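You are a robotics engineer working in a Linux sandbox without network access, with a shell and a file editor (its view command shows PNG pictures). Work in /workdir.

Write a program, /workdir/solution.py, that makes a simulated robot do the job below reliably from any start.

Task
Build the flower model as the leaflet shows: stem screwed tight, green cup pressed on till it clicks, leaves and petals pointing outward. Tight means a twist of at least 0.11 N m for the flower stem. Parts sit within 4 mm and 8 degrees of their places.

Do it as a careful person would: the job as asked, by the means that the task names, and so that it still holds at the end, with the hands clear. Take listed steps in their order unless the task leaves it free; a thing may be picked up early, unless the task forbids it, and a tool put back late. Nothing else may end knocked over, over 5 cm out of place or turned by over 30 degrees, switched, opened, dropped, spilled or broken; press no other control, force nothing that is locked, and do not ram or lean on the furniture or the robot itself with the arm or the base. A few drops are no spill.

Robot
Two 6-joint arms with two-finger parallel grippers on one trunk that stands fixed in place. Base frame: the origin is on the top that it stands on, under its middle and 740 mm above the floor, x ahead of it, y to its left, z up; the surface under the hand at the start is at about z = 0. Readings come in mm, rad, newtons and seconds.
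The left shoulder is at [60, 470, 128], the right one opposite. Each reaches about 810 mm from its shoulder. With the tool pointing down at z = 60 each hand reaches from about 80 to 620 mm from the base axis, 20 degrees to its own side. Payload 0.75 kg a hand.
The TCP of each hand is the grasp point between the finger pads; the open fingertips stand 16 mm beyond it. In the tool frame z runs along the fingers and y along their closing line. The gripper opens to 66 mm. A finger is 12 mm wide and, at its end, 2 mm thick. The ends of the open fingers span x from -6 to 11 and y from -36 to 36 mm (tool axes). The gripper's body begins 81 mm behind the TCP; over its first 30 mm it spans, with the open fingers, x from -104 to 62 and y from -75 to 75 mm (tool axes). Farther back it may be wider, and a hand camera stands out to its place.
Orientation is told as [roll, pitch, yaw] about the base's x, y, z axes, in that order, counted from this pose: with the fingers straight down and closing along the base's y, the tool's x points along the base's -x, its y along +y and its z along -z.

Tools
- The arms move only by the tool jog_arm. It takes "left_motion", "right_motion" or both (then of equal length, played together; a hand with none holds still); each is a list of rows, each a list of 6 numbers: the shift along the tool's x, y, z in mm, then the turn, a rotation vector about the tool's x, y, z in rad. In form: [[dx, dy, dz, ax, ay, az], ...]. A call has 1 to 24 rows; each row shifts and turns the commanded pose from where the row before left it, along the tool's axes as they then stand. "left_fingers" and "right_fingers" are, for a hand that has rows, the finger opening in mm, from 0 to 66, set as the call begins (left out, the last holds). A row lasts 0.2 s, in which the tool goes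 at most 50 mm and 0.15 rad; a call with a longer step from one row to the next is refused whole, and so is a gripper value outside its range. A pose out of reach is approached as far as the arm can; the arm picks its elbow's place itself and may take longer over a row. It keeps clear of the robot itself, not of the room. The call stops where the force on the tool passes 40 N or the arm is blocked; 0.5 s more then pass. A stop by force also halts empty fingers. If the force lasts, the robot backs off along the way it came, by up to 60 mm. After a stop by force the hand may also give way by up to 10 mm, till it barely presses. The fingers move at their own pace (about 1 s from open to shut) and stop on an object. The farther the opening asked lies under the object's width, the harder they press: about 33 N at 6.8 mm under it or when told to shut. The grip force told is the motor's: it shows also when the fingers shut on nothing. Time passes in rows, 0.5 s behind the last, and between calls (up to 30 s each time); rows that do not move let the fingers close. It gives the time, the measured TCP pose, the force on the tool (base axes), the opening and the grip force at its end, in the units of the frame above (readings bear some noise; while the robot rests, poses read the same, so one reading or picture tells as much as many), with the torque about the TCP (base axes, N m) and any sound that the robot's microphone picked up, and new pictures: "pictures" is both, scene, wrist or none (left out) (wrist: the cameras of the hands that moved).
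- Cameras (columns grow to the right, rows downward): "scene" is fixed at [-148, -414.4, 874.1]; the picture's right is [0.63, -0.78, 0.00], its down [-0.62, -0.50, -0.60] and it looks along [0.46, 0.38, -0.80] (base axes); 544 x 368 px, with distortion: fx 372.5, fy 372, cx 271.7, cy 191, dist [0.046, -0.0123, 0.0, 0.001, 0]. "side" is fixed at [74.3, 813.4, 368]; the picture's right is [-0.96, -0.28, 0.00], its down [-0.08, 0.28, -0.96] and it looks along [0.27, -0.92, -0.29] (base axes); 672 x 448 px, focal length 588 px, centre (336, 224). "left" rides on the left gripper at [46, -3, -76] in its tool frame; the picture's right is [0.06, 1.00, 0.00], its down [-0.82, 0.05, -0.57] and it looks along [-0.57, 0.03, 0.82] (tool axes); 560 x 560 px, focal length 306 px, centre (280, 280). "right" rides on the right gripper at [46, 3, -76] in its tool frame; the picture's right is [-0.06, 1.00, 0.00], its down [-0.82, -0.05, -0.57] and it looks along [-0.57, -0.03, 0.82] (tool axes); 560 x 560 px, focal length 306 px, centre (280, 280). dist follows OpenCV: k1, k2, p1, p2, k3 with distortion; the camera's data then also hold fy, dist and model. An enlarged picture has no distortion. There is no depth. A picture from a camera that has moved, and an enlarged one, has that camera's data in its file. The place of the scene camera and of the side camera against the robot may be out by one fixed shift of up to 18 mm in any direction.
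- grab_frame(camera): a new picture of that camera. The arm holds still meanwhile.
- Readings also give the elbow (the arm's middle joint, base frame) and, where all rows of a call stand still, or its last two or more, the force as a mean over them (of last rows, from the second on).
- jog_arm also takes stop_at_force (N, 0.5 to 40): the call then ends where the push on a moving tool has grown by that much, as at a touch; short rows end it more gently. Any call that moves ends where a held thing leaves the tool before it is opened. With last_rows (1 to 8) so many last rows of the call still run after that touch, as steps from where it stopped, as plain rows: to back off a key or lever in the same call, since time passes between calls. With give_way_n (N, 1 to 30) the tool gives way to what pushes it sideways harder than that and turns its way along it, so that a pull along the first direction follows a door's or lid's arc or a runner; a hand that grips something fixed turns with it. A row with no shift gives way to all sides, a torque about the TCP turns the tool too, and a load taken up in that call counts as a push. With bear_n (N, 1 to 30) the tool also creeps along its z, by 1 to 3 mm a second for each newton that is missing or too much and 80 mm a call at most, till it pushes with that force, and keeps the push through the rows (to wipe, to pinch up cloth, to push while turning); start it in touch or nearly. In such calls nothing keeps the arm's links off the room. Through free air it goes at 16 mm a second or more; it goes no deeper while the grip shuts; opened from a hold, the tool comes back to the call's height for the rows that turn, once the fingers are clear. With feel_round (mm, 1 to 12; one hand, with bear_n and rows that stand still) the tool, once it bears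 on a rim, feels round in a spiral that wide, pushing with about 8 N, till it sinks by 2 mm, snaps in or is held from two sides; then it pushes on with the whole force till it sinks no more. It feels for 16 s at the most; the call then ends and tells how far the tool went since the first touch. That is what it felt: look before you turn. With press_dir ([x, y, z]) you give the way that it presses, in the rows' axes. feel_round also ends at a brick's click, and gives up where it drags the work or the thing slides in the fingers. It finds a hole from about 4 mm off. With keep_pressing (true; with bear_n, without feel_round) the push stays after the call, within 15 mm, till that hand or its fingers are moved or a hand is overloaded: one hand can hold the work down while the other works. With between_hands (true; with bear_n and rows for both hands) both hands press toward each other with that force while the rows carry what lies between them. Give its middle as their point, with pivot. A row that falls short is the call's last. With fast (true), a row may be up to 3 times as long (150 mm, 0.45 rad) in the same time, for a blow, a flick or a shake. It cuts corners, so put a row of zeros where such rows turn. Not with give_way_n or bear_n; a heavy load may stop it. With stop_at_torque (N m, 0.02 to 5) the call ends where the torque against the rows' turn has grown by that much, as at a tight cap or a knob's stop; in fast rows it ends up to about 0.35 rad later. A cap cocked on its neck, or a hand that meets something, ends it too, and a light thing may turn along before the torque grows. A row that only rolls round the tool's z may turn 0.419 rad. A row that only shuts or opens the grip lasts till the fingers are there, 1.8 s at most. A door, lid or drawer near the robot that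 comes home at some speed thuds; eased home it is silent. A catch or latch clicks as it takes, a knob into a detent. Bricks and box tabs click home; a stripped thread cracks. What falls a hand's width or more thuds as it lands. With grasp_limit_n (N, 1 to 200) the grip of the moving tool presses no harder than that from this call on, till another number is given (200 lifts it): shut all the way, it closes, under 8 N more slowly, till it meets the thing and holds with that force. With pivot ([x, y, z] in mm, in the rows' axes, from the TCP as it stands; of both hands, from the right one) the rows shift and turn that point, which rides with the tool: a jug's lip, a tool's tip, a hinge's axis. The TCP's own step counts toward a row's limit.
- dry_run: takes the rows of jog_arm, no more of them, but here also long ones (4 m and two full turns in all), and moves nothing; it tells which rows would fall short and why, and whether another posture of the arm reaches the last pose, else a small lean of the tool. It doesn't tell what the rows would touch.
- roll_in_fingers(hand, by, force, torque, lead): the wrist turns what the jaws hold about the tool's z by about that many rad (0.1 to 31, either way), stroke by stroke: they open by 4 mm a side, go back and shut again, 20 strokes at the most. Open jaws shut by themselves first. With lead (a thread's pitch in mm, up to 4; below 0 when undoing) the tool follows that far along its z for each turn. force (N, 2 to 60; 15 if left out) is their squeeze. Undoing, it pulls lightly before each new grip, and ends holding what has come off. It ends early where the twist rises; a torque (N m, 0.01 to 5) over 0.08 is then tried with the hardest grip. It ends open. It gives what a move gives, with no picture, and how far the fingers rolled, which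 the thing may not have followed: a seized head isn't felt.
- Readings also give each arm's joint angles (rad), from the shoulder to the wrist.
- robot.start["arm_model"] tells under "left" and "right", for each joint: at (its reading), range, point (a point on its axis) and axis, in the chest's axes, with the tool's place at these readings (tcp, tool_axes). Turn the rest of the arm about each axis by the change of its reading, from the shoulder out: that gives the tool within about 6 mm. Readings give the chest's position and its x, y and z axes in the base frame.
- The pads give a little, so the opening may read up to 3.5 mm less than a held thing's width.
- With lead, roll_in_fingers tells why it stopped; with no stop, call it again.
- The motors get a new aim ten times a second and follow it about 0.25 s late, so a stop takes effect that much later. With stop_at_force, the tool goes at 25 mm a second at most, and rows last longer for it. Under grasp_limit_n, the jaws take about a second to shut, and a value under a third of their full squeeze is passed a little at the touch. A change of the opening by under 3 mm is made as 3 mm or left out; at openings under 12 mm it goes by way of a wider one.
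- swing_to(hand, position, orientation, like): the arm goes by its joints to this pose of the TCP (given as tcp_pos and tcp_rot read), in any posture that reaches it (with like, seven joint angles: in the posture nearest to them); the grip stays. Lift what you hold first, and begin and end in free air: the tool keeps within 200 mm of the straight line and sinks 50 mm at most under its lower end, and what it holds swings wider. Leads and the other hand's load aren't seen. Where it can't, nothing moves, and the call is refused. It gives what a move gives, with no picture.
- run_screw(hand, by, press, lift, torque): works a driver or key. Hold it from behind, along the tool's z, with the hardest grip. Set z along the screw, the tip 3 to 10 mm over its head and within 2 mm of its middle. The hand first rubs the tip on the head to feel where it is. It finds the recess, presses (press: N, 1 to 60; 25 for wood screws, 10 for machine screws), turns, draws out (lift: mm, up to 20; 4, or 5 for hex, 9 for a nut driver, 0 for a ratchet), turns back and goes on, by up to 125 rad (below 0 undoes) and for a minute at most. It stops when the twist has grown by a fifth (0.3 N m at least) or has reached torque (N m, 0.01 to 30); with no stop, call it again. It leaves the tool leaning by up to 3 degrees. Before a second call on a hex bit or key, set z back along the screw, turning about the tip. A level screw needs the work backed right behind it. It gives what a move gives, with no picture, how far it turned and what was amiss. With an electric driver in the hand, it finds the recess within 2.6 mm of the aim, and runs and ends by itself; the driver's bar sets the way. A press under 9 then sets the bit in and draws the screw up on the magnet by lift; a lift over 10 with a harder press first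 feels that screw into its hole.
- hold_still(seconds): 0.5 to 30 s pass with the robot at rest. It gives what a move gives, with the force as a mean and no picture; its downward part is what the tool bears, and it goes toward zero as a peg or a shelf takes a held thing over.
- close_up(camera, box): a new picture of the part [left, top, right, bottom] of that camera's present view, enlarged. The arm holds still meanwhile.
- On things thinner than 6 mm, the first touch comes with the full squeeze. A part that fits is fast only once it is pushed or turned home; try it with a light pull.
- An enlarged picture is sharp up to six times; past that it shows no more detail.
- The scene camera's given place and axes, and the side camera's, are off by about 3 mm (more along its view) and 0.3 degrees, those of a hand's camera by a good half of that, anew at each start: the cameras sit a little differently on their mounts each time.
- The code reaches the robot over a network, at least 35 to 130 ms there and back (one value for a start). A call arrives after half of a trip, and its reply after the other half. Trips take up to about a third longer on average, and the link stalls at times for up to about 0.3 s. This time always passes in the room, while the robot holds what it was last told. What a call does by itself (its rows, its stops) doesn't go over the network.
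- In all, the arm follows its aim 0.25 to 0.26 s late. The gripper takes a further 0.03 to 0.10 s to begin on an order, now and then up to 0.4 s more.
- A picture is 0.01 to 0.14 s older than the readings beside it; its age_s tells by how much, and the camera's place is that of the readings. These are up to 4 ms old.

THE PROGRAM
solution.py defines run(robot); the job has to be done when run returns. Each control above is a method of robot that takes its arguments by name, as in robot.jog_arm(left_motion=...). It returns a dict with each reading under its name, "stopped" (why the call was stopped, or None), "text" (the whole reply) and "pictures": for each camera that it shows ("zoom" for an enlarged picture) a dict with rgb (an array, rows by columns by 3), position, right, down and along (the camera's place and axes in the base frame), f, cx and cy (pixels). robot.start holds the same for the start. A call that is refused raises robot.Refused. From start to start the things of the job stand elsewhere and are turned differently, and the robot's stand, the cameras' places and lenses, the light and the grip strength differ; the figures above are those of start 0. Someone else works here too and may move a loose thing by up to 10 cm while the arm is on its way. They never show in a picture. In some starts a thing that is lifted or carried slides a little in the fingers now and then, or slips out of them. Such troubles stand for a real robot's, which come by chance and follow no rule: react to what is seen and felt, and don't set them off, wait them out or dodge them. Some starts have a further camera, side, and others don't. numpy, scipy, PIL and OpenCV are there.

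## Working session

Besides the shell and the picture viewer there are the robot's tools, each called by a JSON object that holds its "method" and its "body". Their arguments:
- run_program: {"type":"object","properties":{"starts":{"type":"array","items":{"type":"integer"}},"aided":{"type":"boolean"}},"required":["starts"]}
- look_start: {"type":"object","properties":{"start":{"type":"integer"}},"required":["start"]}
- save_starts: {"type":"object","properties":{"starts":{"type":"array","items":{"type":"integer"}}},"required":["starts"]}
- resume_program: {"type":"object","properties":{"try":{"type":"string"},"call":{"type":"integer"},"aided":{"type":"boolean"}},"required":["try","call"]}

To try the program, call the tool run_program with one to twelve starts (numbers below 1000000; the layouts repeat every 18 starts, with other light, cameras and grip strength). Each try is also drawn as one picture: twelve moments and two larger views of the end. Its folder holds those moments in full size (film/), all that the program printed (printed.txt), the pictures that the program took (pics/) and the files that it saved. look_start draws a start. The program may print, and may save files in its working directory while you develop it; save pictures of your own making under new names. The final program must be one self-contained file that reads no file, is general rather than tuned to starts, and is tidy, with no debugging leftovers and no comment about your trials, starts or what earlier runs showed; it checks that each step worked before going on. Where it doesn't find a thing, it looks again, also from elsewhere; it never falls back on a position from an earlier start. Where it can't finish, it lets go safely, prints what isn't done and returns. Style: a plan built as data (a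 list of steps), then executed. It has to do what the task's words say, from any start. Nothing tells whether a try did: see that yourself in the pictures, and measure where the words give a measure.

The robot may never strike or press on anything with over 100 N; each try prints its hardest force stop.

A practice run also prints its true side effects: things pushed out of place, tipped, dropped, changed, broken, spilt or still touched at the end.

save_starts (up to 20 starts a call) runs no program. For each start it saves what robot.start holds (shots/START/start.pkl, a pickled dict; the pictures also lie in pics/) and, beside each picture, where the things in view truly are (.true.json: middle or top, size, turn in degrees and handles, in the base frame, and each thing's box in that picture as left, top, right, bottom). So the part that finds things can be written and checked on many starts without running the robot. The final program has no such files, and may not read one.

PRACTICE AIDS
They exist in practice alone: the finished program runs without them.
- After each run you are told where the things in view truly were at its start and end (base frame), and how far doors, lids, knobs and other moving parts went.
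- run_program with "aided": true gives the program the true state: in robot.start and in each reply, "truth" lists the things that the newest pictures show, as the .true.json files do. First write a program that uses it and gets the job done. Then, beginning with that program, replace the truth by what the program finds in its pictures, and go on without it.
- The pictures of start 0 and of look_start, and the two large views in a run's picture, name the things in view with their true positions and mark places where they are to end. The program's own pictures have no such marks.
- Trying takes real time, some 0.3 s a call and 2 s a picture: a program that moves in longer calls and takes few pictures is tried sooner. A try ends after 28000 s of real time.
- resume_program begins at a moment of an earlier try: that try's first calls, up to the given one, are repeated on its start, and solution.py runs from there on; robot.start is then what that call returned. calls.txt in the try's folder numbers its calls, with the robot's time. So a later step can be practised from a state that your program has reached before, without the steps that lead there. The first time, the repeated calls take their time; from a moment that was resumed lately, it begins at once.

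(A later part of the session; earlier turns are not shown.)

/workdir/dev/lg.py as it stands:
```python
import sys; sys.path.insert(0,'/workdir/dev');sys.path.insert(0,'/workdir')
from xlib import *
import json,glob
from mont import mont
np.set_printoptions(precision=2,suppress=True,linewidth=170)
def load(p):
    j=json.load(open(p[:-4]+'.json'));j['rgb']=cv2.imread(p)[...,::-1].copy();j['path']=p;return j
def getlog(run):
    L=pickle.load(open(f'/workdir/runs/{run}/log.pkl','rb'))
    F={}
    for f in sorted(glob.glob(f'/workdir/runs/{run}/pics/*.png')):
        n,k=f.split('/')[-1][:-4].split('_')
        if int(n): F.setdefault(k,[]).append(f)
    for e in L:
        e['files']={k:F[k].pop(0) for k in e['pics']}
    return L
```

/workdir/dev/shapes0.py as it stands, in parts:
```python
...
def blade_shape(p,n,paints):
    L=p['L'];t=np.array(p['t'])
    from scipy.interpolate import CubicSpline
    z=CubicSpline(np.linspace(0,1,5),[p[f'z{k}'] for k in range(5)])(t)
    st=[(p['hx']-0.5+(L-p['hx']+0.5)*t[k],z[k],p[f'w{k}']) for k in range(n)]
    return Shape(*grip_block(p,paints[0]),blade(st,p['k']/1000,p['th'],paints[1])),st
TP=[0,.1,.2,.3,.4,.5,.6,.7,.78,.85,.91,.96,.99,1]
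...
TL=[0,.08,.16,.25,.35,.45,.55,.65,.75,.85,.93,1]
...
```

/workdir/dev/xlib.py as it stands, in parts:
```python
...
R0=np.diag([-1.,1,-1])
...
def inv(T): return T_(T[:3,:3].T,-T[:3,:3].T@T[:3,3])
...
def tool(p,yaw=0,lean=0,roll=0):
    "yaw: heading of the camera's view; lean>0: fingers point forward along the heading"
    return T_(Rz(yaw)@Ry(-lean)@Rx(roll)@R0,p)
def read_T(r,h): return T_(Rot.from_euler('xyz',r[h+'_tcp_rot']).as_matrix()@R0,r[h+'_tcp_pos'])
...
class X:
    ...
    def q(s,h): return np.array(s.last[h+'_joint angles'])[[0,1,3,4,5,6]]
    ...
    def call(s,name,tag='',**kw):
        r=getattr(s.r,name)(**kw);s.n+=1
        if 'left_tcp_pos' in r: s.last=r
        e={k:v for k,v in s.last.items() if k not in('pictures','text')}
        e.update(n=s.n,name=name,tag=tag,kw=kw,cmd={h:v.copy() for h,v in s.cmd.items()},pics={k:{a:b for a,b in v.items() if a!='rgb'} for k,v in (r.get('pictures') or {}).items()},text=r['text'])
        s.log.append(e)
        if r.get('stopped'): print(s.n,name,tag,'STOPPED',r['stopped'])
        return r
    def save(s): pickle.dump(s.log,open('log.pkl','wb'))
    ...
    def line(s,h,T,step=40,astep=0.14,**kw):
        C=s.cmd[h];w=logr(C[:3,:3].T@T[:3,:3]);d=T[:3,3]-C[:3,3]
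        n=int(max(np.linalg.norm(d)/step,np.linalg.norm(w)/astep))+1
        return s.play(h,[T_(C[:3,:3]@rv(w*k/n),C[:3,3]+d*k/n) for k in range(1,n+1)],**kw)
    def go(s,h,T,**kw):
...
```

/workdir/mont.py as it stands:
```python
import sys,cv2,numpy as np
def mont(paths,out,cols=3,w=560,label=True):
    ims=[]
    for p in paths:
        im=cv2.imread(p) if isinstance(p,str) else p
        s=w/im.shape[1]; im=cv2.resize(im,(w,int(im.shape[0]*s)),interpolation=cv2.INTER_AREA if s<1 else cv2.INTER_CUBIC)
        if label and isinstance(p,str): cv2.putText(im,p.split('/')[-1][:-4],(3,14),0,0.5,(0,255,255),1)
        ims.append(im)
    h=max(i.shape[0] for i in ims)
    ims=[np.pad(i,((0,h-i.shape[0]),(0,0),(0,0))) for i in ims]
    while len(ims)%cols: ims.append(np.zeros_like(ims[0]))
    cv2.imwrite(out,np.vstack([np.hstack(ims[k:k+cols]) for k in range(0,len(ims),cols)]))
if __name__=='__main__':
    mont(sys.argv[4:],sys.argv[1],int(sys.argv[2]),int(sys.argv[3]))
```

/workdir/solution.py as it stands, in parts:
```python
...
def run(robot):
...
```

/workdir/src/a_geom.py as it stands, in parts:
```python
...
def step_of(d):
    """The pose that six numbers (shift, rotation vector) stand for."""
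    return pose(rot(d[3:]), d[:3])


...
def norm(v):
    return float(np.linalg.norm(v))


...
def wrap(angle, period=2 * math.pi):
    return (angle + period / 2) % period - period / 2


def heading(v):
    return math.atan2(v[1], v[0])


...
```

```bash
cd /workdir && cat > dev/m_lag.py <<'E'
exec(open('/workdir/dev/vis.py').read())
L1,L2,L3,BEND=305.94,300,200,0.1974
def ik(T,S):
    w=T[:3,3]-L3*T[:3,2]-S;r=math.hypot(*w[:2]);d=norm(w)
    up=math.atan2(r,w[2])-math.acos((L1**2+d*d-L2**2)/(2*L1*d));fo=math.atan2(r-L1*math.sin(up),w[2]-L1*math.cos(up))
    a=heading(w);R=(rot(Z*a)@rot(Y*fo)).T@T[:3,:3]
    return np.array([a,up,fo-up,math.atan2(R[1,2],R[0,2]),math.acos(R[2,2]),math.atan2(R[2,1],-R[2,0])])
rows=[]
for run in('003_start0','004_start7','004_start13','005_start0','006_start0'):
    L=pickle.load(open(f'runs/{run}/log.pkl','rb'))
    for h,S in(('left',np.array([60,470,128.])),('right',np.array([60,-470,128.]))):
        prev=None
        for e in L:
            if e['name']=='jog_arm' and h+'_motion' in e['kw']:
                if e['stopped']: break
                c=ik(e['cmd'][h],S);q=ik(read_T(e,h),S);last=ik(e['cmd'][h]@inv(step_of(np.array(e['kw'][h+'_motion'][-1]))),S)
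                if prev is not None and 'dither' not in e['tag']:
                    T=read_T(e,h);re=L1*math.sin(q[1]);rw=re+L2*math.sin(q[1]+q[2]);rt=(T[:2,3]-S[:2])@[math.cos(q[0]),math.sin(q[0])]
                    rows.append(np.r_[wrap(c-q),wrap(q-prev),wrap(c-last),re,rw,rt,int(run[-2:].strip('t')),h=='left'])
                prev=q
R=np.array(rows);R[:,:18]/=DEG;print(len(R))
for j in range(6):
  for s in(1,-1):
    m=(s*R[:,6+j]>2)
    A=np.c_[np.ones(m.sum()),R[m,18]/300,(R[m,19]-R[m,18])/300,(R[m,20]-R[m,19])/300,R[m,12+j]]
    x=np.linalg.lstsq(A,R[m,j],rcond=None)[0];r=R[m,j]-A@x
    print(j,s,m.sum(),'mean %.2f sd %.2f'%(R[m,j].mean(),R[m,j].std()),x,'res %.2f'%r.std(),[ (k,l,round(r[(R[m,21]==k)&(R[m,22]==l)].mean(),2)) for k in(0,7,13) for l in(0,1) if ((R[m,21]==k)&(R[m,22]==l)).sum()>2])
E
python dev/m_lag.py | sed 's/np.float64//g'
```

```text
335
0 1 65 mean -0.13 sd 0.54 [ 3.71  0.68 -4.38  1.08  0.1 ] res 0.43 [(0, 0, (0.13)), (0, 1, (0.11)), (7, 0, (-0.17)), (7, 1, (-0.11)), (13, 0, (-0.04)), (13, 1, (0.07))]
0 -1 62 mean -0.21 sd 0.55 [ 1.    0.21 -1.4  -0.71 -0.06] res 0.51 [(0, 0, (-0.0)), (0, 1, (0.01)), (7, 1, (0.04)), (13, 0, (0.05)), (13, 1, (-0.11))]
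1 1 43 mean 0.43 sd 0.86 [-5.02 -0.34  5.87  1.93 -0.02] res 0.79 [(0, 0, (-0.25)), (0, 1, (-0.26)), (7, 1, (0.73)), (13, 0, (-0.72)), (13, 1, (-0.02))]
1 -1 63 mean -0.69 sd 0.70 [-3.97 -1.53  3.83  0.27  0.11] res 0.39 [(0, 0, (-0.28)), (0, 1, (0.14)), (7, 1, (0.35)), (13, 0, (-0.27)), (13, 1, (-0.1))]
2 1 72 mean 0.32 sd 0.46 [ 0.39  0.25 -0.14 -1.05  0.03] res 0.40 [(0, 0, (0.14)), (0, 1, (-0.16)), (7, 1, (-0.29)), (13, 0, (0.48)), (13, 1, (-0.13))]
2 -1 43 mean -0.53 sd 1.34 [ 15.98   0.34 -17.21  -3.35  -0.01] res 1.16 [(0, 0, (0.18)), (0, 1, (0.13)), (7, 1, (-0.87)), (13, 0, (1.0)), (13, 1, (-0.17))]
3 1 55 mean 0.37 sd 0.79 [ 4.46  0.46 -4.48  2.93  0.01] res 0.64 [(0, 0, (0.29)), (0, 1, (-0.04)), (7, 1, (-0.06)), (13, 0, (-0.06)), (13, 1, (0.08))]
3 -1 64 mean -0.02 sd 0.31 [-0.03 -0.12  0.11 -0.38  0.02] res 0.30 [(0, 0, (0.21)), (0, 1, (-0.05)), (7, 1, (0.05)), (13, 0, (0.01)), (13, 1, (-0.02))]
4 1 47 mean 0.20 sd 0.69 [-6.99 -0.06  7.36  1.5   0.02] res 0.62 [(0, 0, (-0.03)), (0, 1, (-0.03)), (7, 1, (0.22)), (13, 0, (-0.42)), (13, 1, (0.28))]
4 -1 64 mean -0.21 sd 0.34 [-0.04 -0.56  0.12 -0.42  0.04] res 0.26 [(0, 0, (-0.19)), (0, 1, (-0.03)), (7, 1, (0.09)), (13, 0, (-0.21)), (13, 1, (0.14))]
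5 1 71 mean -0.17 sd 1.59 [-4.91  1.96  3.47  2.9   0.12] res 1.21 [(0, 0, (0.65)), (0, 1, (-0.19)), (7, 1, (-0.17)), (13, 0, (-0.01)), (13, 1, (0.21))]
5 -1 68 mean -0.34 sd 0.74 [-2.39 -0.2   2.3  -2.26  0.01] res 0.65 [(0, 0, (-0.04)), (0, 1, (0.15)), (7, 1, (0.1)), (13, 0, (0.06)), (13, 1, (-0.2))]
```

```bash
cd /workdir && cat dev/m_err.py dev/m_err2.py; python dev/m_err2.py; cat runs/004_start7/solution.py; python - <<'E'
import pickle
st=pickle.load(open('/workdir/shots/3/start.pkl','rb'))
print({k:(v if k not in('pictures','arm_model') else '...') for k,v in st.items()})
print({k:{a:b for a,b in v.items() if a!='rgb'} for k,v in st['pictures'].items()})
E
```

```text
exec(open('/workdir/dev/vis.py').read())
for st in(7,13):
    t=truth(st,'cup')[0];T0=shift(*t['centre'][:2],44.5)@turn(Z,(t['yaw']+90)*DEG)@shift(7.4,0,0)
    S=cup_shape(CUP);rows=[]
    s0=pickle.load(open(f'/workdir/shots/{st}/start.pkl','rb'));K=Kin(s0['arm_model']['right'],np.array([0,0,128.]))
    for e in [e for e in getlog(f'004_start{st}') if e['tag']=='calib' and 'right' in e['files']]:
        P=pic(e['files']['right']);r=multi(P,S,T0,[0,5,-5],good=0.6)
        if r.score<0.5: continue
        Tr=read_T(e,'right');Tt=T0@inv(r.pose)@Tr;q=np.array(e['right_joint angles'])[[0,1,3,4,5,6]]
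        F,J,_=K.fk(q,True);err=np.r_[Tt[:3,3]-Tr[:3,3],rotvec(Tt@inv(Tr))]
        qc,_=K.ik(e['cmd']['right'],q)
        print(f'{r.score:.2f}','q',q,'dp',err[:3].round(1),'dw',(err[3:]/DEG).round(1),'dq',(np.linalg.solve(J,err)/DEG).round(1),'cmd-q',((qc-q)/DEG).round(1))
        rows.append((q,Tr,Tt,qc))
    pickle.dump(rows,open(f'/workdir/dev/err{st}.pkl','wb'))
exec(open('/workdir/dev/vis.py').read())
for st in(7,13):
    rows=pickle.load(open(f'/workdir/dev/err{st}.pkl','rb'))
    s0=pickle.load(open(f'/workdir/shots/{st}/start.pkl','rb'));K=Kin(s0['arm_model']['right'],np.array([0,0,128.]))
    for name,sig in (('offs+mount',[3]*6+[1e-4]*3+[3]*3+[.3]*3+[1e-4]*6+[1e-4]*6),('+sag',[3]*6+[2]*3+[3]*3+[.3]*3+[1e-4]*6+[1e-4]*6),('+sag+world',[3]*6+[2]*3+[3]*3+[.3]*3+[2,2,2,.1,.1,.5]+[1e-4]*6),('+toolrot',[3]*6+[2]*3+[3]*3+[3]*3+[2,2,2,.1,.1,.5]+[1e-4]*6),('+all world',[3]*6+[2]*3+[3]*3+[3]*3+[9,9,9,2,2,2]+[1e-4]*6),('+backlash',[3]*6+[2]*3+[3]*3+[3]*3+[2,2,2,.1,.1,.5]+[1]*6)):
        A=[];b=[];prev=None
        for q,Tr,Tt,qc in rows:
            F,J,P=K.fk(q,True);err=np.r_[Tt[:3,3]-Tr[:3,3],rotvec(Tt@inv(Tr))]
            com=[(P[1]+P[2])/2,(P[2]+P[4])/2,(P[4]+F[:3,3])/2];m=[0.8,0.8,1.0]
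            tau=[sum(m[k]*np.cross(com[k]-P[j],-Z)@J[3:,j] for k in range(i,3))/1000 for j,i in((1,0),(2,1),(4,2))]
            R=F[:3,:3];d=F[:3,3]-[400,-150,45]
            sg=np.sign(q-prev) if prev is not None else 0*q;prev=q
            cols=np.c_[J*DEG,J[:,[1,2,4]]*tau*DEG,np.block([[R,0*R],[0*R,R*DEG]]),np.block([[np.eye(3),np.cross(np.eye(3),d).T*DEG],[0*R,np.eye(3)*DEG]]),J*DEG*sg]
            W=np.array([1,1,1,200,200,200.])[:,None]/0.5
            A.append(cols*W);b.append(err*W[:,0])
        A=np.vstack(A);b=np.concatenate(b);x=np.linalg.solve(A.T@A+np.diag(1/np.array(sig)**2),A.T@b);r=(b-A@x).reshape(-1,6)*0.5;r[:,3:]/=200*DEG
        print(st,name,'rms',r.std(0));print('     ',x[:6],x[6:9],x[9:15],x[15:21],x[21:])
7 offs+mount rms [0.72 0.98 1.09 0.24 0.22 0.18]
      [-0.74  0.47 -0.51  1.34  0.7   0.39] [-0. -0. -0.] [ 0.07 -2.1   1.98  0.03  0.03  0.  ] [ 0.  0.  0. -0.  0.  0.] [-0. -0.  0.  0.  0. -0.]
7 +sag rms [0.77 0.77 1.13 0.24 0.19 0.18]
      [-0.69  0.6   0.44  1.28  0.74  0.48] [-0.65 -2.21 -1.51] [ 0.07 -1.93  1.98  0.01  0.05  0.  ] [ 0.  0.  0. -0.  0. -0.] [ 0. -0. -0.  0.  0. -0.]
7 +sag+world rms [0.62 0.68 1.09 0.22 0.18 0.09]
      [-0.7   0.6   0.19  1.38  0.33  0.65] [-0.43 -0.55 -0.51] [ 0.21 -1.93  3.03 -0.    0.05  0.01] [ 0.38  0.02  3.65 -0.15 -0.21  0.11] [-0. -0. -0.  0.  0. -0.]
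7 +toolrot rms [0.62 0.68 1.09 0.22 0.18 0.09]
      [-0.7   0.6   0.19  1.38  0.33  0.33] [-0.42 -0.55 -0.52] [ 0.21 -1.93  3.03 -0.    0.05  0.33] [ 0.38  0.02  3.65 -0.15 -0.21  0.11] [-0. -0. -0.  0.  0. -0.]
7 +all world rms [0.56 0.68 1.09 0.21 0.18 0.1 ]
      [-0.63  0.72  0.03  1.43  0.24  0.37] [-0.39  0.01  0.18] [ 0.21 -1.91  3.21 -0.    0.07  0.37] [ 0.93 -0.47  5.06 -0.19 -0.4   0.11] [-0. -0. -0. -0.  0. -0.]
7 +backlash rms [0.62 0.7  1.   0.22 0.2  0.1 ]
      [-0.71  0.56  0.31  1.37  0.33  0.32] [-0.21 -0.82 -0.17] [ 0.26 -1.92  2.9  -0.    0.05  0.32] [ 0.42  0.07  3.51 -0.15 -0.2   0.1 ] [-0.01 -0.05 -0.01  0.02  0.03 -0.03]
13 offs+mount rms [0.7  0.38 0.46 0.15 0.18 0.07]
      [-0.99 -0.43  0.08  2.24  0.46 -0.17] [ 0. -0. -0.] [ 1.32 -1.75 -1.08 -0.12 -0.13 -0.  ] [-0. -0. -0.  0.  0.  0.] [ 0.  0. -0. -0.  0. -0.]
13 +sag rms [0.68 0.37 0.36 0.14 0.2  0.07]
      [-0.99 -0.45  1.11  2.24  0.41 -0.17] [-0.   -2.3   0.21] [ 1.34 -1.76 -1.22 -0.13 -0.14 -0.  ] [-0. -0. -0.  0.  0.  0.] [ 0.  0.  0. -0. -0. -0.]
13 +sag+world rms [0.4  0.33 0.17 0.09 0.13 0.04]
      [-0.8   0.42 -0.38  2.08  0.49  0.39] [-0.4  -0.32  1.27] [ 1.33 -1.51 -1.7  -0.12 -0.13  0.  ] [-0.96 -2.09  0.57  0.14  0.12  0.42] [ 0.  0.  0.  0. -0. -0.]
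13 +toolrot rms [0.4  0.33 0.17 0.09 0.13 0.04]
      [-0.8   0.42 -0.37  2.08  0.49  0.2 ] [-0.4  -0.33  1.27] [ 1.33 -1.51 -1.7  -0.12 -0.13  0.2 ] [-0.96 -2.09  0.57  0.14  0.12  0.42] [ 0.  0.  0.  0. -0. -0.]
13 +all world rms [0.4  0.33 0.16 0.09 0.12 0.03]
      [-0.68  0.55 -0.47  2.01  0.47  0.2 ] [-0.44 -0.13  1.31] [ 1.32 -1.51 -1.59 -0.12 -0.13  0.2 ] [-0.58 -2.61  1.36  0.24  0.14  0.3 ] [ 0.  0.  0.  0. -0. -0.]
13 +backlash rms [0.39 0.31 0.18 0.09 0.12 0.05]
      [-0.82  0.34 -0.32  2.1   0.53  0.19] [-0.39 -0.44  1.39] [ 1.31 -1.54 -1.62 -0.13 -0.12  0.19] [-0.85 -1.97  0.1   0.11  0.13  0.41] [ 0.03  0.01  0.01  0.04  0.   -0.01]
import sys; sys.path.insert(0,'/workdir/dev')
from xlib import *
D=np.pi/180
def run(robot):
    x=X(robot)
    tr=robot.start['truth']
    def get(n): return [t for t in tr if n in t['name']]
    S=robot.start['pictures']['side'];C=inv(cam_T(S))
    h='left'
    for g in (66,40,15,0):
        x.play(h,[x.cmd[h]]*6,fingers=g,pictures='wrist',tag='finger')
        x.call('close_up','finger',camera=h,box=[140,130,420,410])
    x.go(h,tool([330,330,260],0,0),fingers=66)
    for t in get('base')+get('cup')+get('stem')+get('pistil')+get('stamen')[:1]+get('leaf')+get('petal')[3:]:
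        c=C@np.r_[t['centre'],1];u=np.array([S['cx'],S['cy']])+S['f']*c[:2]/c[2]
        if 60<u[0]<610 and 40<u[1]<408: x.call('close_up','side '+t['name'],camera='side',box=[int(u[0])-57,int(u[1])-38,int(u[0])+57,int(u[1])+38])
    for h,ts in (('left',[t for t in get('petal') if t['tilt']>10]),('right',get('pistil'))):
        for t in ts:
            P=t['centre'];b=np.array(P)-x.kin[h].pt[0];a=np.arctan2(b[1],b[0])
            for yaw,lean in((0,-15),(100,20),(-100,20),(0,35)):
                T=x.lookpose(h,P,200,a+yaw*D,lean*D,(280,180));T[2,3]=max(T[2,3],140)
                if x.go(h,T,pictures='wrist'): x.zoom(h,P,125 if h=='left' else 110,tag=t['name'])
    x.go('right',tool([300,-330,260],0,0))
    rng=np.random.default_rng(0)
    for h,P in (('right',get('cup')[0]['centre']),('left',get('base')[0]['centre'])):
        b=np.array(P)-x.kin[h].pt[0];a=np.arctan2(b[1],b[0]);k=0
        while k<22:
            T=x.lookpose(h,P,rng.uniform(210,300),a+rng.uniform(-2.8,2.8),rng.uniform(-25,25)*D,(280,170))
            if T[2,3]<160 or T[0,3]>440: continue
            if x.go(h,T): x.play(h,[x.cmd[h]]*2,pictures='wrist',tag='calib');k+=1
        x.go(h,tool([300,330 if h=='left' else -330,260],0,0))
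    x.save()
{'stopped': None, 'text': 'time: 0.0\nleft_tcp_pos: [395.4, 469.6, 203.2]\nleft_tcp_rot: [0.002, 0.014, 0.0]\nleft_ft_force: [0.5, 0.5, 0.9]\nleft_moment: [-0.02, -0.01, 0.0]\nleft_finger_gap: 66.0\nleft_grasp_force: 0.1\nleft_joint angles: [0.003, -0.066, 0.0, 1.731, -0.002, 1.491, 0.002]\nleft_elbow: [100.0, 469.9, 431.0]\nright_tcp_pos: [278.6, -311.7, 338.8]\nright_tcp_rot: [-0.005, 0.012, 0.003]\nright_ft_force: [0.3, 0.3, -0.3]\nright_moment: [0.0, 0.05, -0.02]\nright_finger_gap: 66.0\nright_grasp_force: 0.1\nright_joint angles: [0.625, -0.223, 0.0, 1.438, 0.002, 1.941, 0.621]\nright_elbow: [53.0, -475.0, 434.1]\nchest position: [0.0, -0.0, 128.0]\nchest axes: [[1.0, 0.0, 0.0], [0.0, 1.0, 0.0], [0.0, 0.0, 1.0]]', 'time': 0.0, 'left_tcp_pos': [395.4, 469.6, 203.2], 'left_tcp_rot': [0.002, 0.014, 0.0], 'left_ft_force': [0.5, 0.5, 0.9], 'left_moment': [-0.02, -0.01, 0.0], 'left_finger_gap': 66.0, 'left_grasp_force': 0.1, 'left_joint angles': [0.003, -0.066, 0.0, 1.731, -0.002, 1.491, 0.002], 'left_elbow': [100.0, 469.9, 431.0], 'right_tcp_pos': [278.6, -311.7, 338.8], 'right_tcp_rot': [-0.005, 0.012, 0.003], 'right_ft_force': [0.3, 0.3, -0.3], 'right_moment': [0.0, 0.05, -0.02], 'right_finger_gap': 66.0, 'right_grasp_force': 0.1, 'right_joint angles': [0.625, -0.223, 0.0, 1.438, 0.002, 1.941, 0.621], 'right_elbow': [53.0, -475.0, 434.1], 'chest position': [0.0, -0.0, 128.0], 'chest axes': [[1.0, 0.0, 0.0], [0.0, 1.0, 0.0], [0.0, 0.0, 1.0]], 'pictures': '...', 'arm_model': '...'}
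{'scene': {'position': array([-210. , -462.2,  802.9]), 'right': array([ 0.6453, -0.7639,  0.    ]), 'down': array([-0.5433, -0.4589, -0.703 ]), 'along': array([ 0.5371,  0.4536, -0.7112]), 'f': 385.0, 'cx': 271.7, 'cy': 191.0, 'fy': 384.4, 'dist': array([ 0.046 , -0.0123,  0.    ,  0.001 ,  0.    ]), 'model': 'radial', 'age_s': 0.035}, 'right': {'position': array([ 232.4, -308.9,  415.3]), 'right': array([ 0.0556,  0.9984, -0.007 ]), 'down': array([ 0.8234, -0.0419,  0.566 ]), 'along': array([ 0.5648, -0.0372, -0.8244]), 'f': 306.4, 'cx': 280.0, 'cy': 280.0, 'age_s': 0.032}, 'left': {'position': array([349.9, 466.7, 279.4]), 'right': array([-0.0592,  0.9982,  0.003 ]), 'down': array([0.825 , 0.0473, 0.5631]), 'along': array([ 0.562 ,  0.0358, -0.8263]), 'f': 306.4, 'cx': 280.0, 'cy': 280.0, 'age_s': 0.045}, 'side': {'position': array([141.6, 925.2, 387.4]), 'right': array([-0.9732, -0.2302,  0.    ]), 'down': array([-0.0661,  0.2795, -0.9579]), 'along': array([ 0.2205, -0.9321, -0.2872]), 'f': 615.4, 'cx': 336.0, 'cy': 224.0, 'age_s': 0.025}}
```

```bash
cd /workdir && cat > solution.py <<'E'
import sys,time; sys.path.insert(0,'/workdir/dev')
from xlib import *
D=np.pi/180
def run(robot):
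    x=X(robot);rng=np.random.default_rng(int(abs(robot.start['left_tcp_pos'][0])))
    for h,s in(('left',1),('right',-1)):
        K=x.kin[h]
        T=tool([300,300*s,260],0,0);x.go(h,T)
        x.call('swing_to',hand=h,position=list(T[:3,3]),orientation=list(Rot.from_matrix(T[:3,:3]@R0).as_euler('xyz')))
        n=0
        while n<14:
            a=-s*rng.uniform(10,75)*D;r=rng.uniform(200,580);p=[60+r*np.cos(a),470*s+r*np.sin(a),rng.uniform(165,240)]
            if p[0]>400 or p[0]<170 or s*p[1]<-40: continue
            T=tool(p,a+rng.uniform(-2.8,2.8),rng.uniform(-25,25)*D)
            if not x.go(h,T,tag='go'): continue
            n+=1
            for d,sp in(([0,0,20],10),([0,0,-25],10),(rng.normal(size=3)*[8,8,2],5),(rng.normal(size=3)*[8,8,2],5)):
                T=T.copy();T[:3,3]+=d
                if K.ik(T,x.q(h))[1]>0.1: break
                x.line(h,T,step=sp,tag='small')
        x.go(h,tool([300,330*s,260],0,0))
    x.save()
E
```

```text
(no output)
```

{"method": "run_program", "body": {"starts": [0,5]}}

```text
start 0: the program ran to its end; ended at 231 s after 143 calls; force stops 0; side effects: none; picture: runs/007_start0/film.png
truly, at the start (base frame, mm): flower model base middle [338.0, -11.0, 26.0], turned 87.0 degrees; model petal middle [213.0, 347.0, 5.0], turned 25.0 degrees; model petal middle [345.0, 284.0, 35.0], turned -90.0 degrees; model petal middle [430.0, 284.0, 35.0], turned -90.0 degrees; model petal middle [300.0, 164.0, 35.0], turned -90.0 degrees; model petal middle [390.0, 164.0, 35.0], turned -90.0 degrees; model leaf middle [460.0, -340.0, 41.0], turned -90.0 degrees; model leaf middle [341.0, -431.0, 3.0], turned -166.0 degrees; model stamen middle [253.0, -195.0, 44.0], turned -90.0 degrees;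 model stamen middle [253.0, -237.0, 44.0], turned -90.0 degrees; model stamen middle [253.0, -279.0, 44.0], turned -90.0 degrees; model stamen middle [253.0, -321.0, 44.0], turned -90.0 degrees; model stamen middle [253.0, -363.0, 44.0], turned -90.0 degrees; model pistil middle [278.0, -137.0, 47.0], turned 37.0 degrees; flower stem middle [305.0, -230.0, 67.0], turned -90.0 degrees; sepal cup middle [400.0, -195.0, 34.0], turned -90.0 degrees
truly, at the end (base frame, mm): flower model base middle [338.0, -11.0, 26.0], turned 87.0 degrees; model petal middle [213.0, 347.0, 5.0], turned 25.0 degrees; model petal middle [345.0, 284.0, 35.0], turned -90.0 degrees; model petal middle [430.0, 284.0, 35.0], turned -90.0 degrees; model petal middle [300.0, 164.0, 35.0], turned -90.0 degrees; model petal middle [390.0, 164.0, 35.0], turned -90.0 degrees; model leaf middle [460.0, -340.0, 41.0], turned -90.0 degrees; model leaf middle [341.0, -431.0, 3.0], turned -166.0 degrees; model stamen middle [253.0, -195.0, 44.0], turned -90.0 degrees; model stamen middle [253.0, -237.0, 44.0], turned -90.0 degrees; model stamen middle [253.0, -279.0, 44.0], turned -90.0 degrees; model stamen middle [253.0, -321.0, 44.0], turned -90.0 degrees; model stamen middle [253.0, -363.0, 44.0], turned -90.0 degrees; model pistil middle [278.0, -137.0, 47.0], turned 37.0 degrees; flower stem middle [305.0, -230.0, 67.0], turned -90.0 degrees; sepal cup middle [400.0, -195.0, 34.0], turned -90.0 degrees
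unreachable left [309. 105. 229.] [0.93 0.69 0.58 0.12 2.2  0.27] 14.60935266539429
unreachable right [285.  24. 238.] [ 1.12  0.92  0.12  0.08  2.2  -2.66] 30.158405742718287

start 5: the program ran to its end; ended at 208 s after 143 calls; force stops 0; side effects: none; picture: runs/007_start5/film.png
truly, at the start (base frame, mm): flower model base middle [311.0, 26.0, 26.0], turned 9.0 degrees; model petal middle [180.0, 285.0, 8.0], turned 2.0 degrees; model petal middle [342.0, 288.0, 35.0], turned -90.0 degrees; model petal middle [482.0, 376.0, 4.0], turned 173.0 degrees; model petal middle [296.0, 168.0, 35.0], turned -90.0 degrees; model petal middle [386.0, 168.0, 35.0], turned -90.0 degrees; model leaf middle [478.0, -401.0, 7.0], turned 84.0 degrees; model leaf middle [389.0, -336.0, 41.0], turned -90.0 degrees; model stamen middle [248.0, -191.0, 44.0], turned -90.0 degrees; model stamen middle [248.0, -233.0, 44.0], turned -90.0 degrees; model stamen middle [247.0, -275.0, 44.0], turned -90.0 degrees; model stamen middle [247.0, -317.0, 44.0], turned -90.0 degrees; model stamen middle [247.0, -359.0, 44.0], turned -90.0 degrees; model pistil middle [188.0, -254.0, 47.0], turned -133.0 degrees; flower stem middle [300.0, -226.0, 67.0], turned -90.0 degrees; sepal cup middle [394.0, -191.0, 34.0], turned -90.0 degrees
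truly, at the end (base frame, mm): flower model base middle [311.0, 26.0, 26.0], turned 9.0 degrees; model petal middle [180.0, 285.0, 8.0], turned 2.0 degrees; model petal middle [342.0, 288.0, 35.0], turned -90.0 degrees; model petal middle [482.0, 376.0, 4.0], turned 173.0 degrees; model petal middle [296.0, 168.0, 35.0], turned -90.0 degrees; model petal middle [386.0, 168.0, 35.0], turned -90.0 degrees; model leaf middle [478.0, -401.0, 7.0], turned 84.0 degrees; model leaf middle [389.0, -336.0, 41.0], turned -90.0 degrees; model stamen middle [248.0, -191.0, 44.0], turned -90.0 degrees; model stamen middle [248.0, -233.0, 44.0], turned -90.0 degrees; model stamen middle [247.0, -275.0, 44.0], turned -90.0 degrees; model stamen middle [247.0, -317.0, 44.0], turned -90.0 degrees; model stamen middle [247.0, -359.0, 44.0], turned -90.0 degrees; model pistil middle [188.0, -254.0, 47.0], turned -133.0 degrees; flower stem middle [300.0, -226.0, 67.0], turned -90.0 degrees; sepal cup middle [394.0, -191.0, 34.0], turned -90.0 degrees
unreachable right [319. -54. 236.] [ 1.08  0.95  0.04 -0.22  2.2  -0.67] 19.415780185977532
unreachable right [316.  28. 232.] [ 1.12  0.74  0.48 -0.07  1.95 -0.63] 30.95710911917297
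unreachable right [359. -21. 205.] [ 0.95  0.99  0.03  0.1   2.16 -1.99] 6.558552527263487
```

```bash
cd /workdir && cat > dev/m_lag.py <<'E'
exec(open('/workdir/dev/vis.py').read())
L1,L2,L3,BEND=305.94,300,200,0.1974
def ik(T,S):
    w=T[:3,3]-L3*T[:3,2]-S;r=math.hypot(*w[:2]);d=norm(w)
    up=math.atan2(r,w[2])-math.acos((L1**2+d*d-L2**2)/(2*L1*d));fo=math.atan2(r-L1*math.sin(up),w[2]-L1*math.cos(up))
    a=heading(w);R=(rot(Z*a)@rot(Y*fo)).T@T[:3,:3]
    return np.array([a,up,fo-up,math.atan2(R[1,2],R[0,2]),math.acos(R[2,2]),math.atan2(R[2,1],-R[2,0])])
rows=[]
for run in('007_start0','007_start5'):
    L=pickle.load(open(f'runs/{run}/log.pkl','rb'))
    for h,S in(('left',np.array([60,470,128.])),('right',np.array([60,-470,128.]))):
        prev=None
        for e in L:
            if e['name']=='jog_arm' and h+'_motion' in e['kw'] and e['tag']:
                c=ik(e['cmd'][h],S);q=ik(read_T(e,h),S);last=ik(e['cmd'][h]@inv(step_of(np.array(e['kw'][h+'_motion'][-1]))),S)
                if prev is not None:
                    T=read_T(e,h);re=L1*math.sin(q[1]);rw=re+L2*math.sin(q[1]+q[2]);rt=(T[:2,3]-S[:2])@[math.cos(q[0]),math.sin(q[0])]
                    rows.append(np.r_[wrap(c-q),wrap(q-prev),wrap(c-last),re,rw,rt,int(run[-1]),h=='left',e['tag']=='go'])
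                prev=q
R=np.array(rows);R[:,:18]/=DEG;print(len(R))
for j in range(6):
  for s in(1,-1):
    m=(s*R[:,6+j]>0.6)
    A=np.c_[np.ones(m.sum()),R[m,18]/300,(R[m,20]-R[m,19])/100,R[m,23]]
    x=np.linalg.lstsq(A,R[m,j],rcond=None)[0];r=R[m,j]-A@x
    print(j,s,m.sum(),'mean %.2f sd %.2f'%(R[m,j].mean(),R[m,j].std()),x,'res %.2f'%r.std(),[ (k,l,round(r[(R[m,21]==k)&(R[m,22]==l)].mean(),2)) for k in(0,5) for l in(0,1) if ((R[m,21]==k)&(R[m,22]==l)).sum()>2])
print(R[:40,[0,1,2,3,4,5,6,7,8,9,10,11,18,19,20]])
E
python dev/m_lag.py | sed 's/np.float64//g'
```

```text
270
0 1 61 mean 0.16 sd 0.18 [ 0.21 -0.13  0.06 -0.04] res 0.17 [(0, 0, (0.02)), (0, 1, (0.13)), (5, 0, (-0.14)), (5, 1, (-0.09))]
0 -1 51 mean -0.19 sd 0.19 [-0.24  0.17  0.09  0.06] res 0.17 [(0, 0, (0.07)), (0, 1, (0.07)), (5, 0, (-0.17)), (5, 1, (0.0))]
1 1 71 mean -0.26 sd 0.23 [-0.08 -0.52 -0.05  0.03] res 0.17 [(0, 0, (-0.05)), (0, 1, (0.03)), (5, 0, (0.04)), (5, 1, (-0.04))]
1 -1 55 mean -1.27 sd 0.57 [-1.15 -1.38 -0.08  0.01] res 0.17 [(0, 0, (-0.02)), (0, 1, (0.13)), (5, 0, (0.03)), (5, 1, (-0.08))]
2 1 115 mean 0.11 sd 0.20 [0.09 0.1  0.   0.03] res 0.19 [(0, 0, (-0.0)), (0, 1, (-0.05)), (5, 0, (-0.0)), (5, 1, (0.05))]
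2 -1 116 mean -0.78 sd 0.26 [-0.84  0.19  0.02  0.02] res 0.25 [(0, 0, (0.02)), (0, 1, (-0.04)), (5, 0, (-0.01)), (5, 1, (0.04))]
3 1 24 mean 0.20 sd 0.19 [0.09 0.06 0.04 0.09] res 0.19 [(0, 0, (-0.06)), (0, 1, (-0.14)), (5, 0, (0.15)), (5, 1, (0.05))]
3 -1 34 mean -0.24 sd 0.18 [-0.16  0.18 -0.09 -0.15] res 0.16 [(0, 0, (0.02)), (0, 1, (-0.12)), (5, 0, (0.02)), (5, 1, (0.13))]
4 1 98 mean 0.16 sd 0.20 [ 0.19 -0.19 -0.21 -0.03] res 0.17 [(0, 0, (-0.04)), (0, 1, (0.01)), (5, 0, (0.05)), (5, 1, (-0.04))]
4 -1 99 mean -0.32 sd 0.19 [-0.33  0.01 -0.08  0.04] res 0.18 [(0, 0, (0.08)), (0, 1, (0.01)), (5, 0, (-0.05)), (5, 1, (-0.06))]
5 1 84 mean 0.20 sd 0.24 [ 0.23 -0.18  0.12  0.01] res 0.22 [(0, 0, (-0.0)), (0, 1, (0.05)), (5, 0, (-0.11)), (5, 1, (0.05))]
5 -1 70 mean -0.23 sd 0.22 [-0.21  0.03  0.17 -0.05] res 0.21 [(0, 0, (0.05)), (0, 1, (0.1)), (5, 0, (-0.17)), (5, 1, (0.04))]
[[   0.1    -0.79   -0.82    0.03    0.14    0.07   -0.01    0.11   -3.39    0.11    3.14    0.48  158.94  458.21  467.07]
 [   0.06   -0.4     0.03    0.16   -0.27   -0.4     0.04    0.03    3.3     0.04   -4.02   -0.66  159.1   456.65  468.24]
 [   0.25   -0.38   -0.75   -0.      0.      0.1     0.62    1.85   -2.57    0.05    0.97    0.65  167.44  465.45  476.12]
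 [  -0.13   -0.38   -0.82    0.02    0.15   -0.19    0.03    1.43   -1.88   -0.02    0.45    0.08  173.78  472.05  482.69]
 [   0.09   -1.8    -0.87   -0.42   -0.27   -0.01   23.38   -1.9    -4.7   -23.96   -4.5   -73.05  165.32  465.31  513.57]
 [   0.11   -1.43   -0.83   -0.2     0.12    0.01   -0.02    0.04   -4.52   -0.06    3.6    -0.75  165.51  464.4   515.38]
 [   0.05   -1.8     0.14   -0.31   -0.41    0.26    0.06   -0.09    4.54   -0.09   -4.43    0.67  165.09  465.08  516.24]
 [   0.11   -1.86    0.14   -0.35   -0.34    0.31    0.73   -1.54    2.8    -0.25   -1.12    0.97  158.13  458.1   508.82]
 [  -0.18   -0.26   -0.95   -0.05    0.12   -0.08   -0.97   -0.03   -1.29    0.11    0.1    -1.05  158.02  458.    512.73]
 [   0.34   -0.48    0.1    -0.07   -0.4     0.66   25.54  -58.19   59.73   15.6    -1.44  129.43 -139.34  160.61  215.06]
 [   0.28   -0.39   -0.72   -0.17   -0.01    0.41    0.06   -0.01   -3.05    0.01    3.37    0.61 -139.37  160.44  213.78]
 [   0.31   -0.41    0.06   -0.16   -0.47    0.43   -0.03   -0.05    4.03    0.11   -4.27   -0.48 -139.61  160.22  214.57]
 [   0.6     0.1    -0.83   -0.53   -0.54    0.7     1.42    2.38   -0.44   -0.1    -1.63    1.38 -128.18  171.13  224.47]
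 [   0.55   -0.69   -0.02   -0.48    0.12    0.61    6.71   -1.9     0.65   -2.14    0.11    7.23 -137.33  162.35  219.48]
 [  -0.09    0.04   -0.93    0.11    0.3     0.39  -51.25   10.43   -2.87   13.96   14.03   84.43  -85.55  209.73  193.91]
 [   0.22   -0.59   -0.98   -0.01    0.28    0.42   -0.31    0.11   -3.43    0.06    3.85    1.17  -84.97  212.88  194.72]
 [   0.12   -0.03   -0.12    0.05   -0.12    0.16    0.11    0.13    3.47    0.03   -4.4    -1.24  -84.29  210.72  195.9 ]
 [   0.33   -0.78   -0.08    0.07    0.2     0.41    0.63   -1.02    1.24    0.04   -0.1     0.7   -89.5   205.3   190.1 ]
 [  -0.02   -0.4    -0.85   -0.06    0.18   -0.02   -1.04   -0.09    0.04    0.      0.85   -0.76  -89.96  204.89  186.92]
 [   0.24   -0.42   -0.78   -0.2     0.13   -0.31   13.57   56.31  -72.56  -13.57   13.45 -178.79  193.4   491.96  481.98]
 [   0.18   -0.51   -0.52   -0.23   -0.06   -0.28    1.8     7.14   -9.34   -1.71    1.89  -22.41  221.37  518.58  509.72]
 [   0.2    -0.26   -0.97   -0.19    0.29    0.02   -0.02    1.13   -5.86    0.      4.59   -0.14  225.47  518.3   509.96]
 [   0.14   -1.84    0.07   -0.1    -0.24   -0.15    0.06   -0.02    6.64   -0.14   -5.54   -0.04  225.39  523.78  511.73]
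 [  -0.06   -0.19   -1.14   -0.24    0.28   -0.11   -0.26    0.32   -1.97    0.14    0.71   -0.45  226.54  523.91  515.13]
 [   0.26   -1.27   -0.07   -0.18    0.03    0.22    0.01    0.06   -0.14   -0.05    0.33    0.    226.77  524.08  514.43]
 [   0.38   -0.96   -0.17   -0.58   -0.08    0.39   17.47  -43.85   54.42  -11.13   -7.95   60.65   21.28  320.89  302.24]
 [   0.07   -0.77   -1.15   -0.34    0.43   -0.23    0.31   -0.19   -2.85   -0.28    3.26   -0.02   20.29  320.29  300.72]
 [   0.03   -0.73   -0.11   -0.26   -0.05    0.22    0.04   -0.      3.7    -0.03   -4.23    0.35   20.26  319.68  302.14]
 [   0.18    0.07   -1.05   -0.07    0.28    0.07    1.42    2.13   -2.02   -0.07   -0.05    1.7    31.6   330.98  313.22]
 [  -0.07    0.02   -0.97   -0.19    0.28   -0.12   -0.2     1.28   -1.47    0.08    0.09   -0.29   38.41  337.85  320.4 ]
 [   0.06   -0.09   -1.18   -0.31    0.38    0.08  -31.55    4.21   -3.59   -1.09    1.07    3.65   60.57  359.8   336.59]
 [   0.1    -0.22   -1.09   -0.27    0.4    -0.18   -0.04    0.07   -3.84   -0.1     3.73   -0.45   60.93  360.93  337.64]
 [   0.12   -0.15   -0.03   -0.24   -0.21    0.24   -0.02    0.05    3.58    0.04   -4.06    0.47   61.18  360.47  338.9 ]
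 [   0.25   -0.33   -0.07   -0.11   -0.2     0.21    0.76   -0.01    0.75   -0.04   -0.36    0.99   61.13  360.12  337.27]
 [  -0.15   -0.18   -0.68   -0.16    0.14   -0.15   -0.18    0.04   -0.05   -0.01    0.     -0.29   61.34  360.33  337.5 ]
 [   0.19   -0.15   -0.48    0.02   -0.11    0.23   30.37    5.26    0.04   11.08  -11.73   15.16   88.56  384.01  383.28]
 [   0.14   -0.72   -0.78    0.06    0.15    0.07    0.05    0.07   -2.91   -0.05    3.44    0.2    88.94  386.6   383.76]
 [   0.1    -0.24    0.08    0.06   -0.3     0.08    0.04    0.17    3.11    0.01   -4.18   -0.06   89.83  384.86  385.13]
 [  -0.     -0.13   -0.92    0.02   -0.17   -0.02   -0.02    1.2    -0.25    0.03   -0.18   -0.03   95.93  390.02  387.6 ]
 [   0.29   -0.21   -0.78    0.04   -0.2     0.27    0.88    0.32   -0.45   -0.03    0.08    0.89   97.57  391.79  389.54]]
```

```bash
cd /workdir && python - <<'E'
exec(open('/workdir/dev/vis.py').read())
for f,T,n in(('petal2',TP,14),('leaf',TL,12)):
    p=pickle.load(open(f'dev/{f}.pkl','rb'));p=p[0] if not isinstance(p,dict) else p
    print({k:round(float(v),2) for k,v in p.items() if k!='t'})
    print([tuple(round(float(x),1) for x in s) for s in blade_shape(p,n,('green','green'))[1]])
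E
cat runs/005_start0/printed.txt | head; grep -h -A0 "commanded" -r runs/*/calls.txt | head -3; python - <<'E'
import pickle
for r in('003_start0','004_start7','004_start13','005_start0'):
    for e in pickle.load(open(f'/workdir/runs/{r}/log.pkl','rb')):
        if e['stopped']: print(r,e['stopped'],'|',e['text'][:300]);break
E
head -5 runs/007_start0/calls.txt | cut -c1-300
```

```text
{'hx': 5.97, 'hy': 9.0, 'h': 19.08, 'r': 2.09, 'ch': 0.05, 'tx': 2.71, 'ty': 6.65, 'tl': 13.65, 'L': 85.91, 'k': 7.48, 'th': 2.61, 'z0': 13.0, 'z1': 21.57, 'z2': 28.41, 'z3': 33.89, 'z4': 38.29, 'w0': 7.84, 'w1': 10.5, 'w2': 15.02, 'w3': 20.13, 'w4': 24.94, 'w5': 28.69, 'w6': 30.8, 'w7': 30.77, 'w8': 28.9, 'w9': 25.59, 'w10': 20.97, 'w11': 14.68, 'w12': 7.77, 'w13': 2.34}
[(5.5, 13.0, 7.8), (13.5, 16.7, 10.5), (21.6, 20.0, 15.0), (29.6, 23.1, 20.1), (37.6, 25.9, 24.9), (45.7, 28.4, 28.7), (53.7, 30.7, 30.8), (61.8, 32.9, 30.8), (68.2, 34.5, 28.9), (73.8, 35.8, 25.6), (78.7, 36.8, 21.0), (82.7, 37.6, 14.7), (85.1, 38.1, 7.8), (85.9, 38.3, 2.3)]
{'hx': 5.87, 'hy': 9.0, 'h': 18.84, 'r': 1.75, 'ch': 0.05, 'tx': 2.71, 'ty': 6.65, 'tl': 14.14, 'L': 94.11, 'k': 5.51, 'th': 2.69, 'z0': 13.19, 'z1': 28.03, 'z2': 40.14, 'z3': 49.0, 'z4': 55.33, 'w0': 8.17, 'w1': 10.38, 'w2': 14.06, 'w3': 18.38, 'w4': 21.65, 'w5': 22.29, 'w6': 21.16, 'w7': 18.84, 'w8': 15.24, 'w9': 10.35, 'w10': 5.47, 'w11': 0.82}
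[(5.4, 13.2, 8.2), (12.5, 18.2, 10.4), (19.6, 23.0, 14.1), (27.6, 28.0, 18.4), (36.4, 33.2, 21.7), (45.3, 38.0, 22.3), (54.2, 42.2, 21.2), (63.1, 45.8, 18.8), (71.9, 49.0, 15.2), (80.8, 51.8, 10.3), (87.9, 53.8, 5.5), (94.1, 55.3, 0.8)]
004_start7 stopped in row 2 (right hand): the arm was blocked (upper arm on something outside); the commanded pose is now the measured one | time: 60.3
left_tcp_pos: [421.3, 343.0, 139.0]
left_tcp_rot: [-0.019, -0.605, -0.326]
left_ft_force: [0.1, -1.1, 1.3]
left_moment: [0.12, 0.15, -0.04]
left_finger_gap: 66.0
left_grasp_force: 0.0
left_joint angles: [0.33, -0.199, 0.0, 2.22, 0.035, 0.515, -0.03]
left_elbow: [59.0, 469.9, 434.1]
right_
1 2.0 s jog_arm
2 2.8 s swing_to
3 5.0 s jog_arm
4 6.2 s jog_arm
5 7.4 s jog_arm
```

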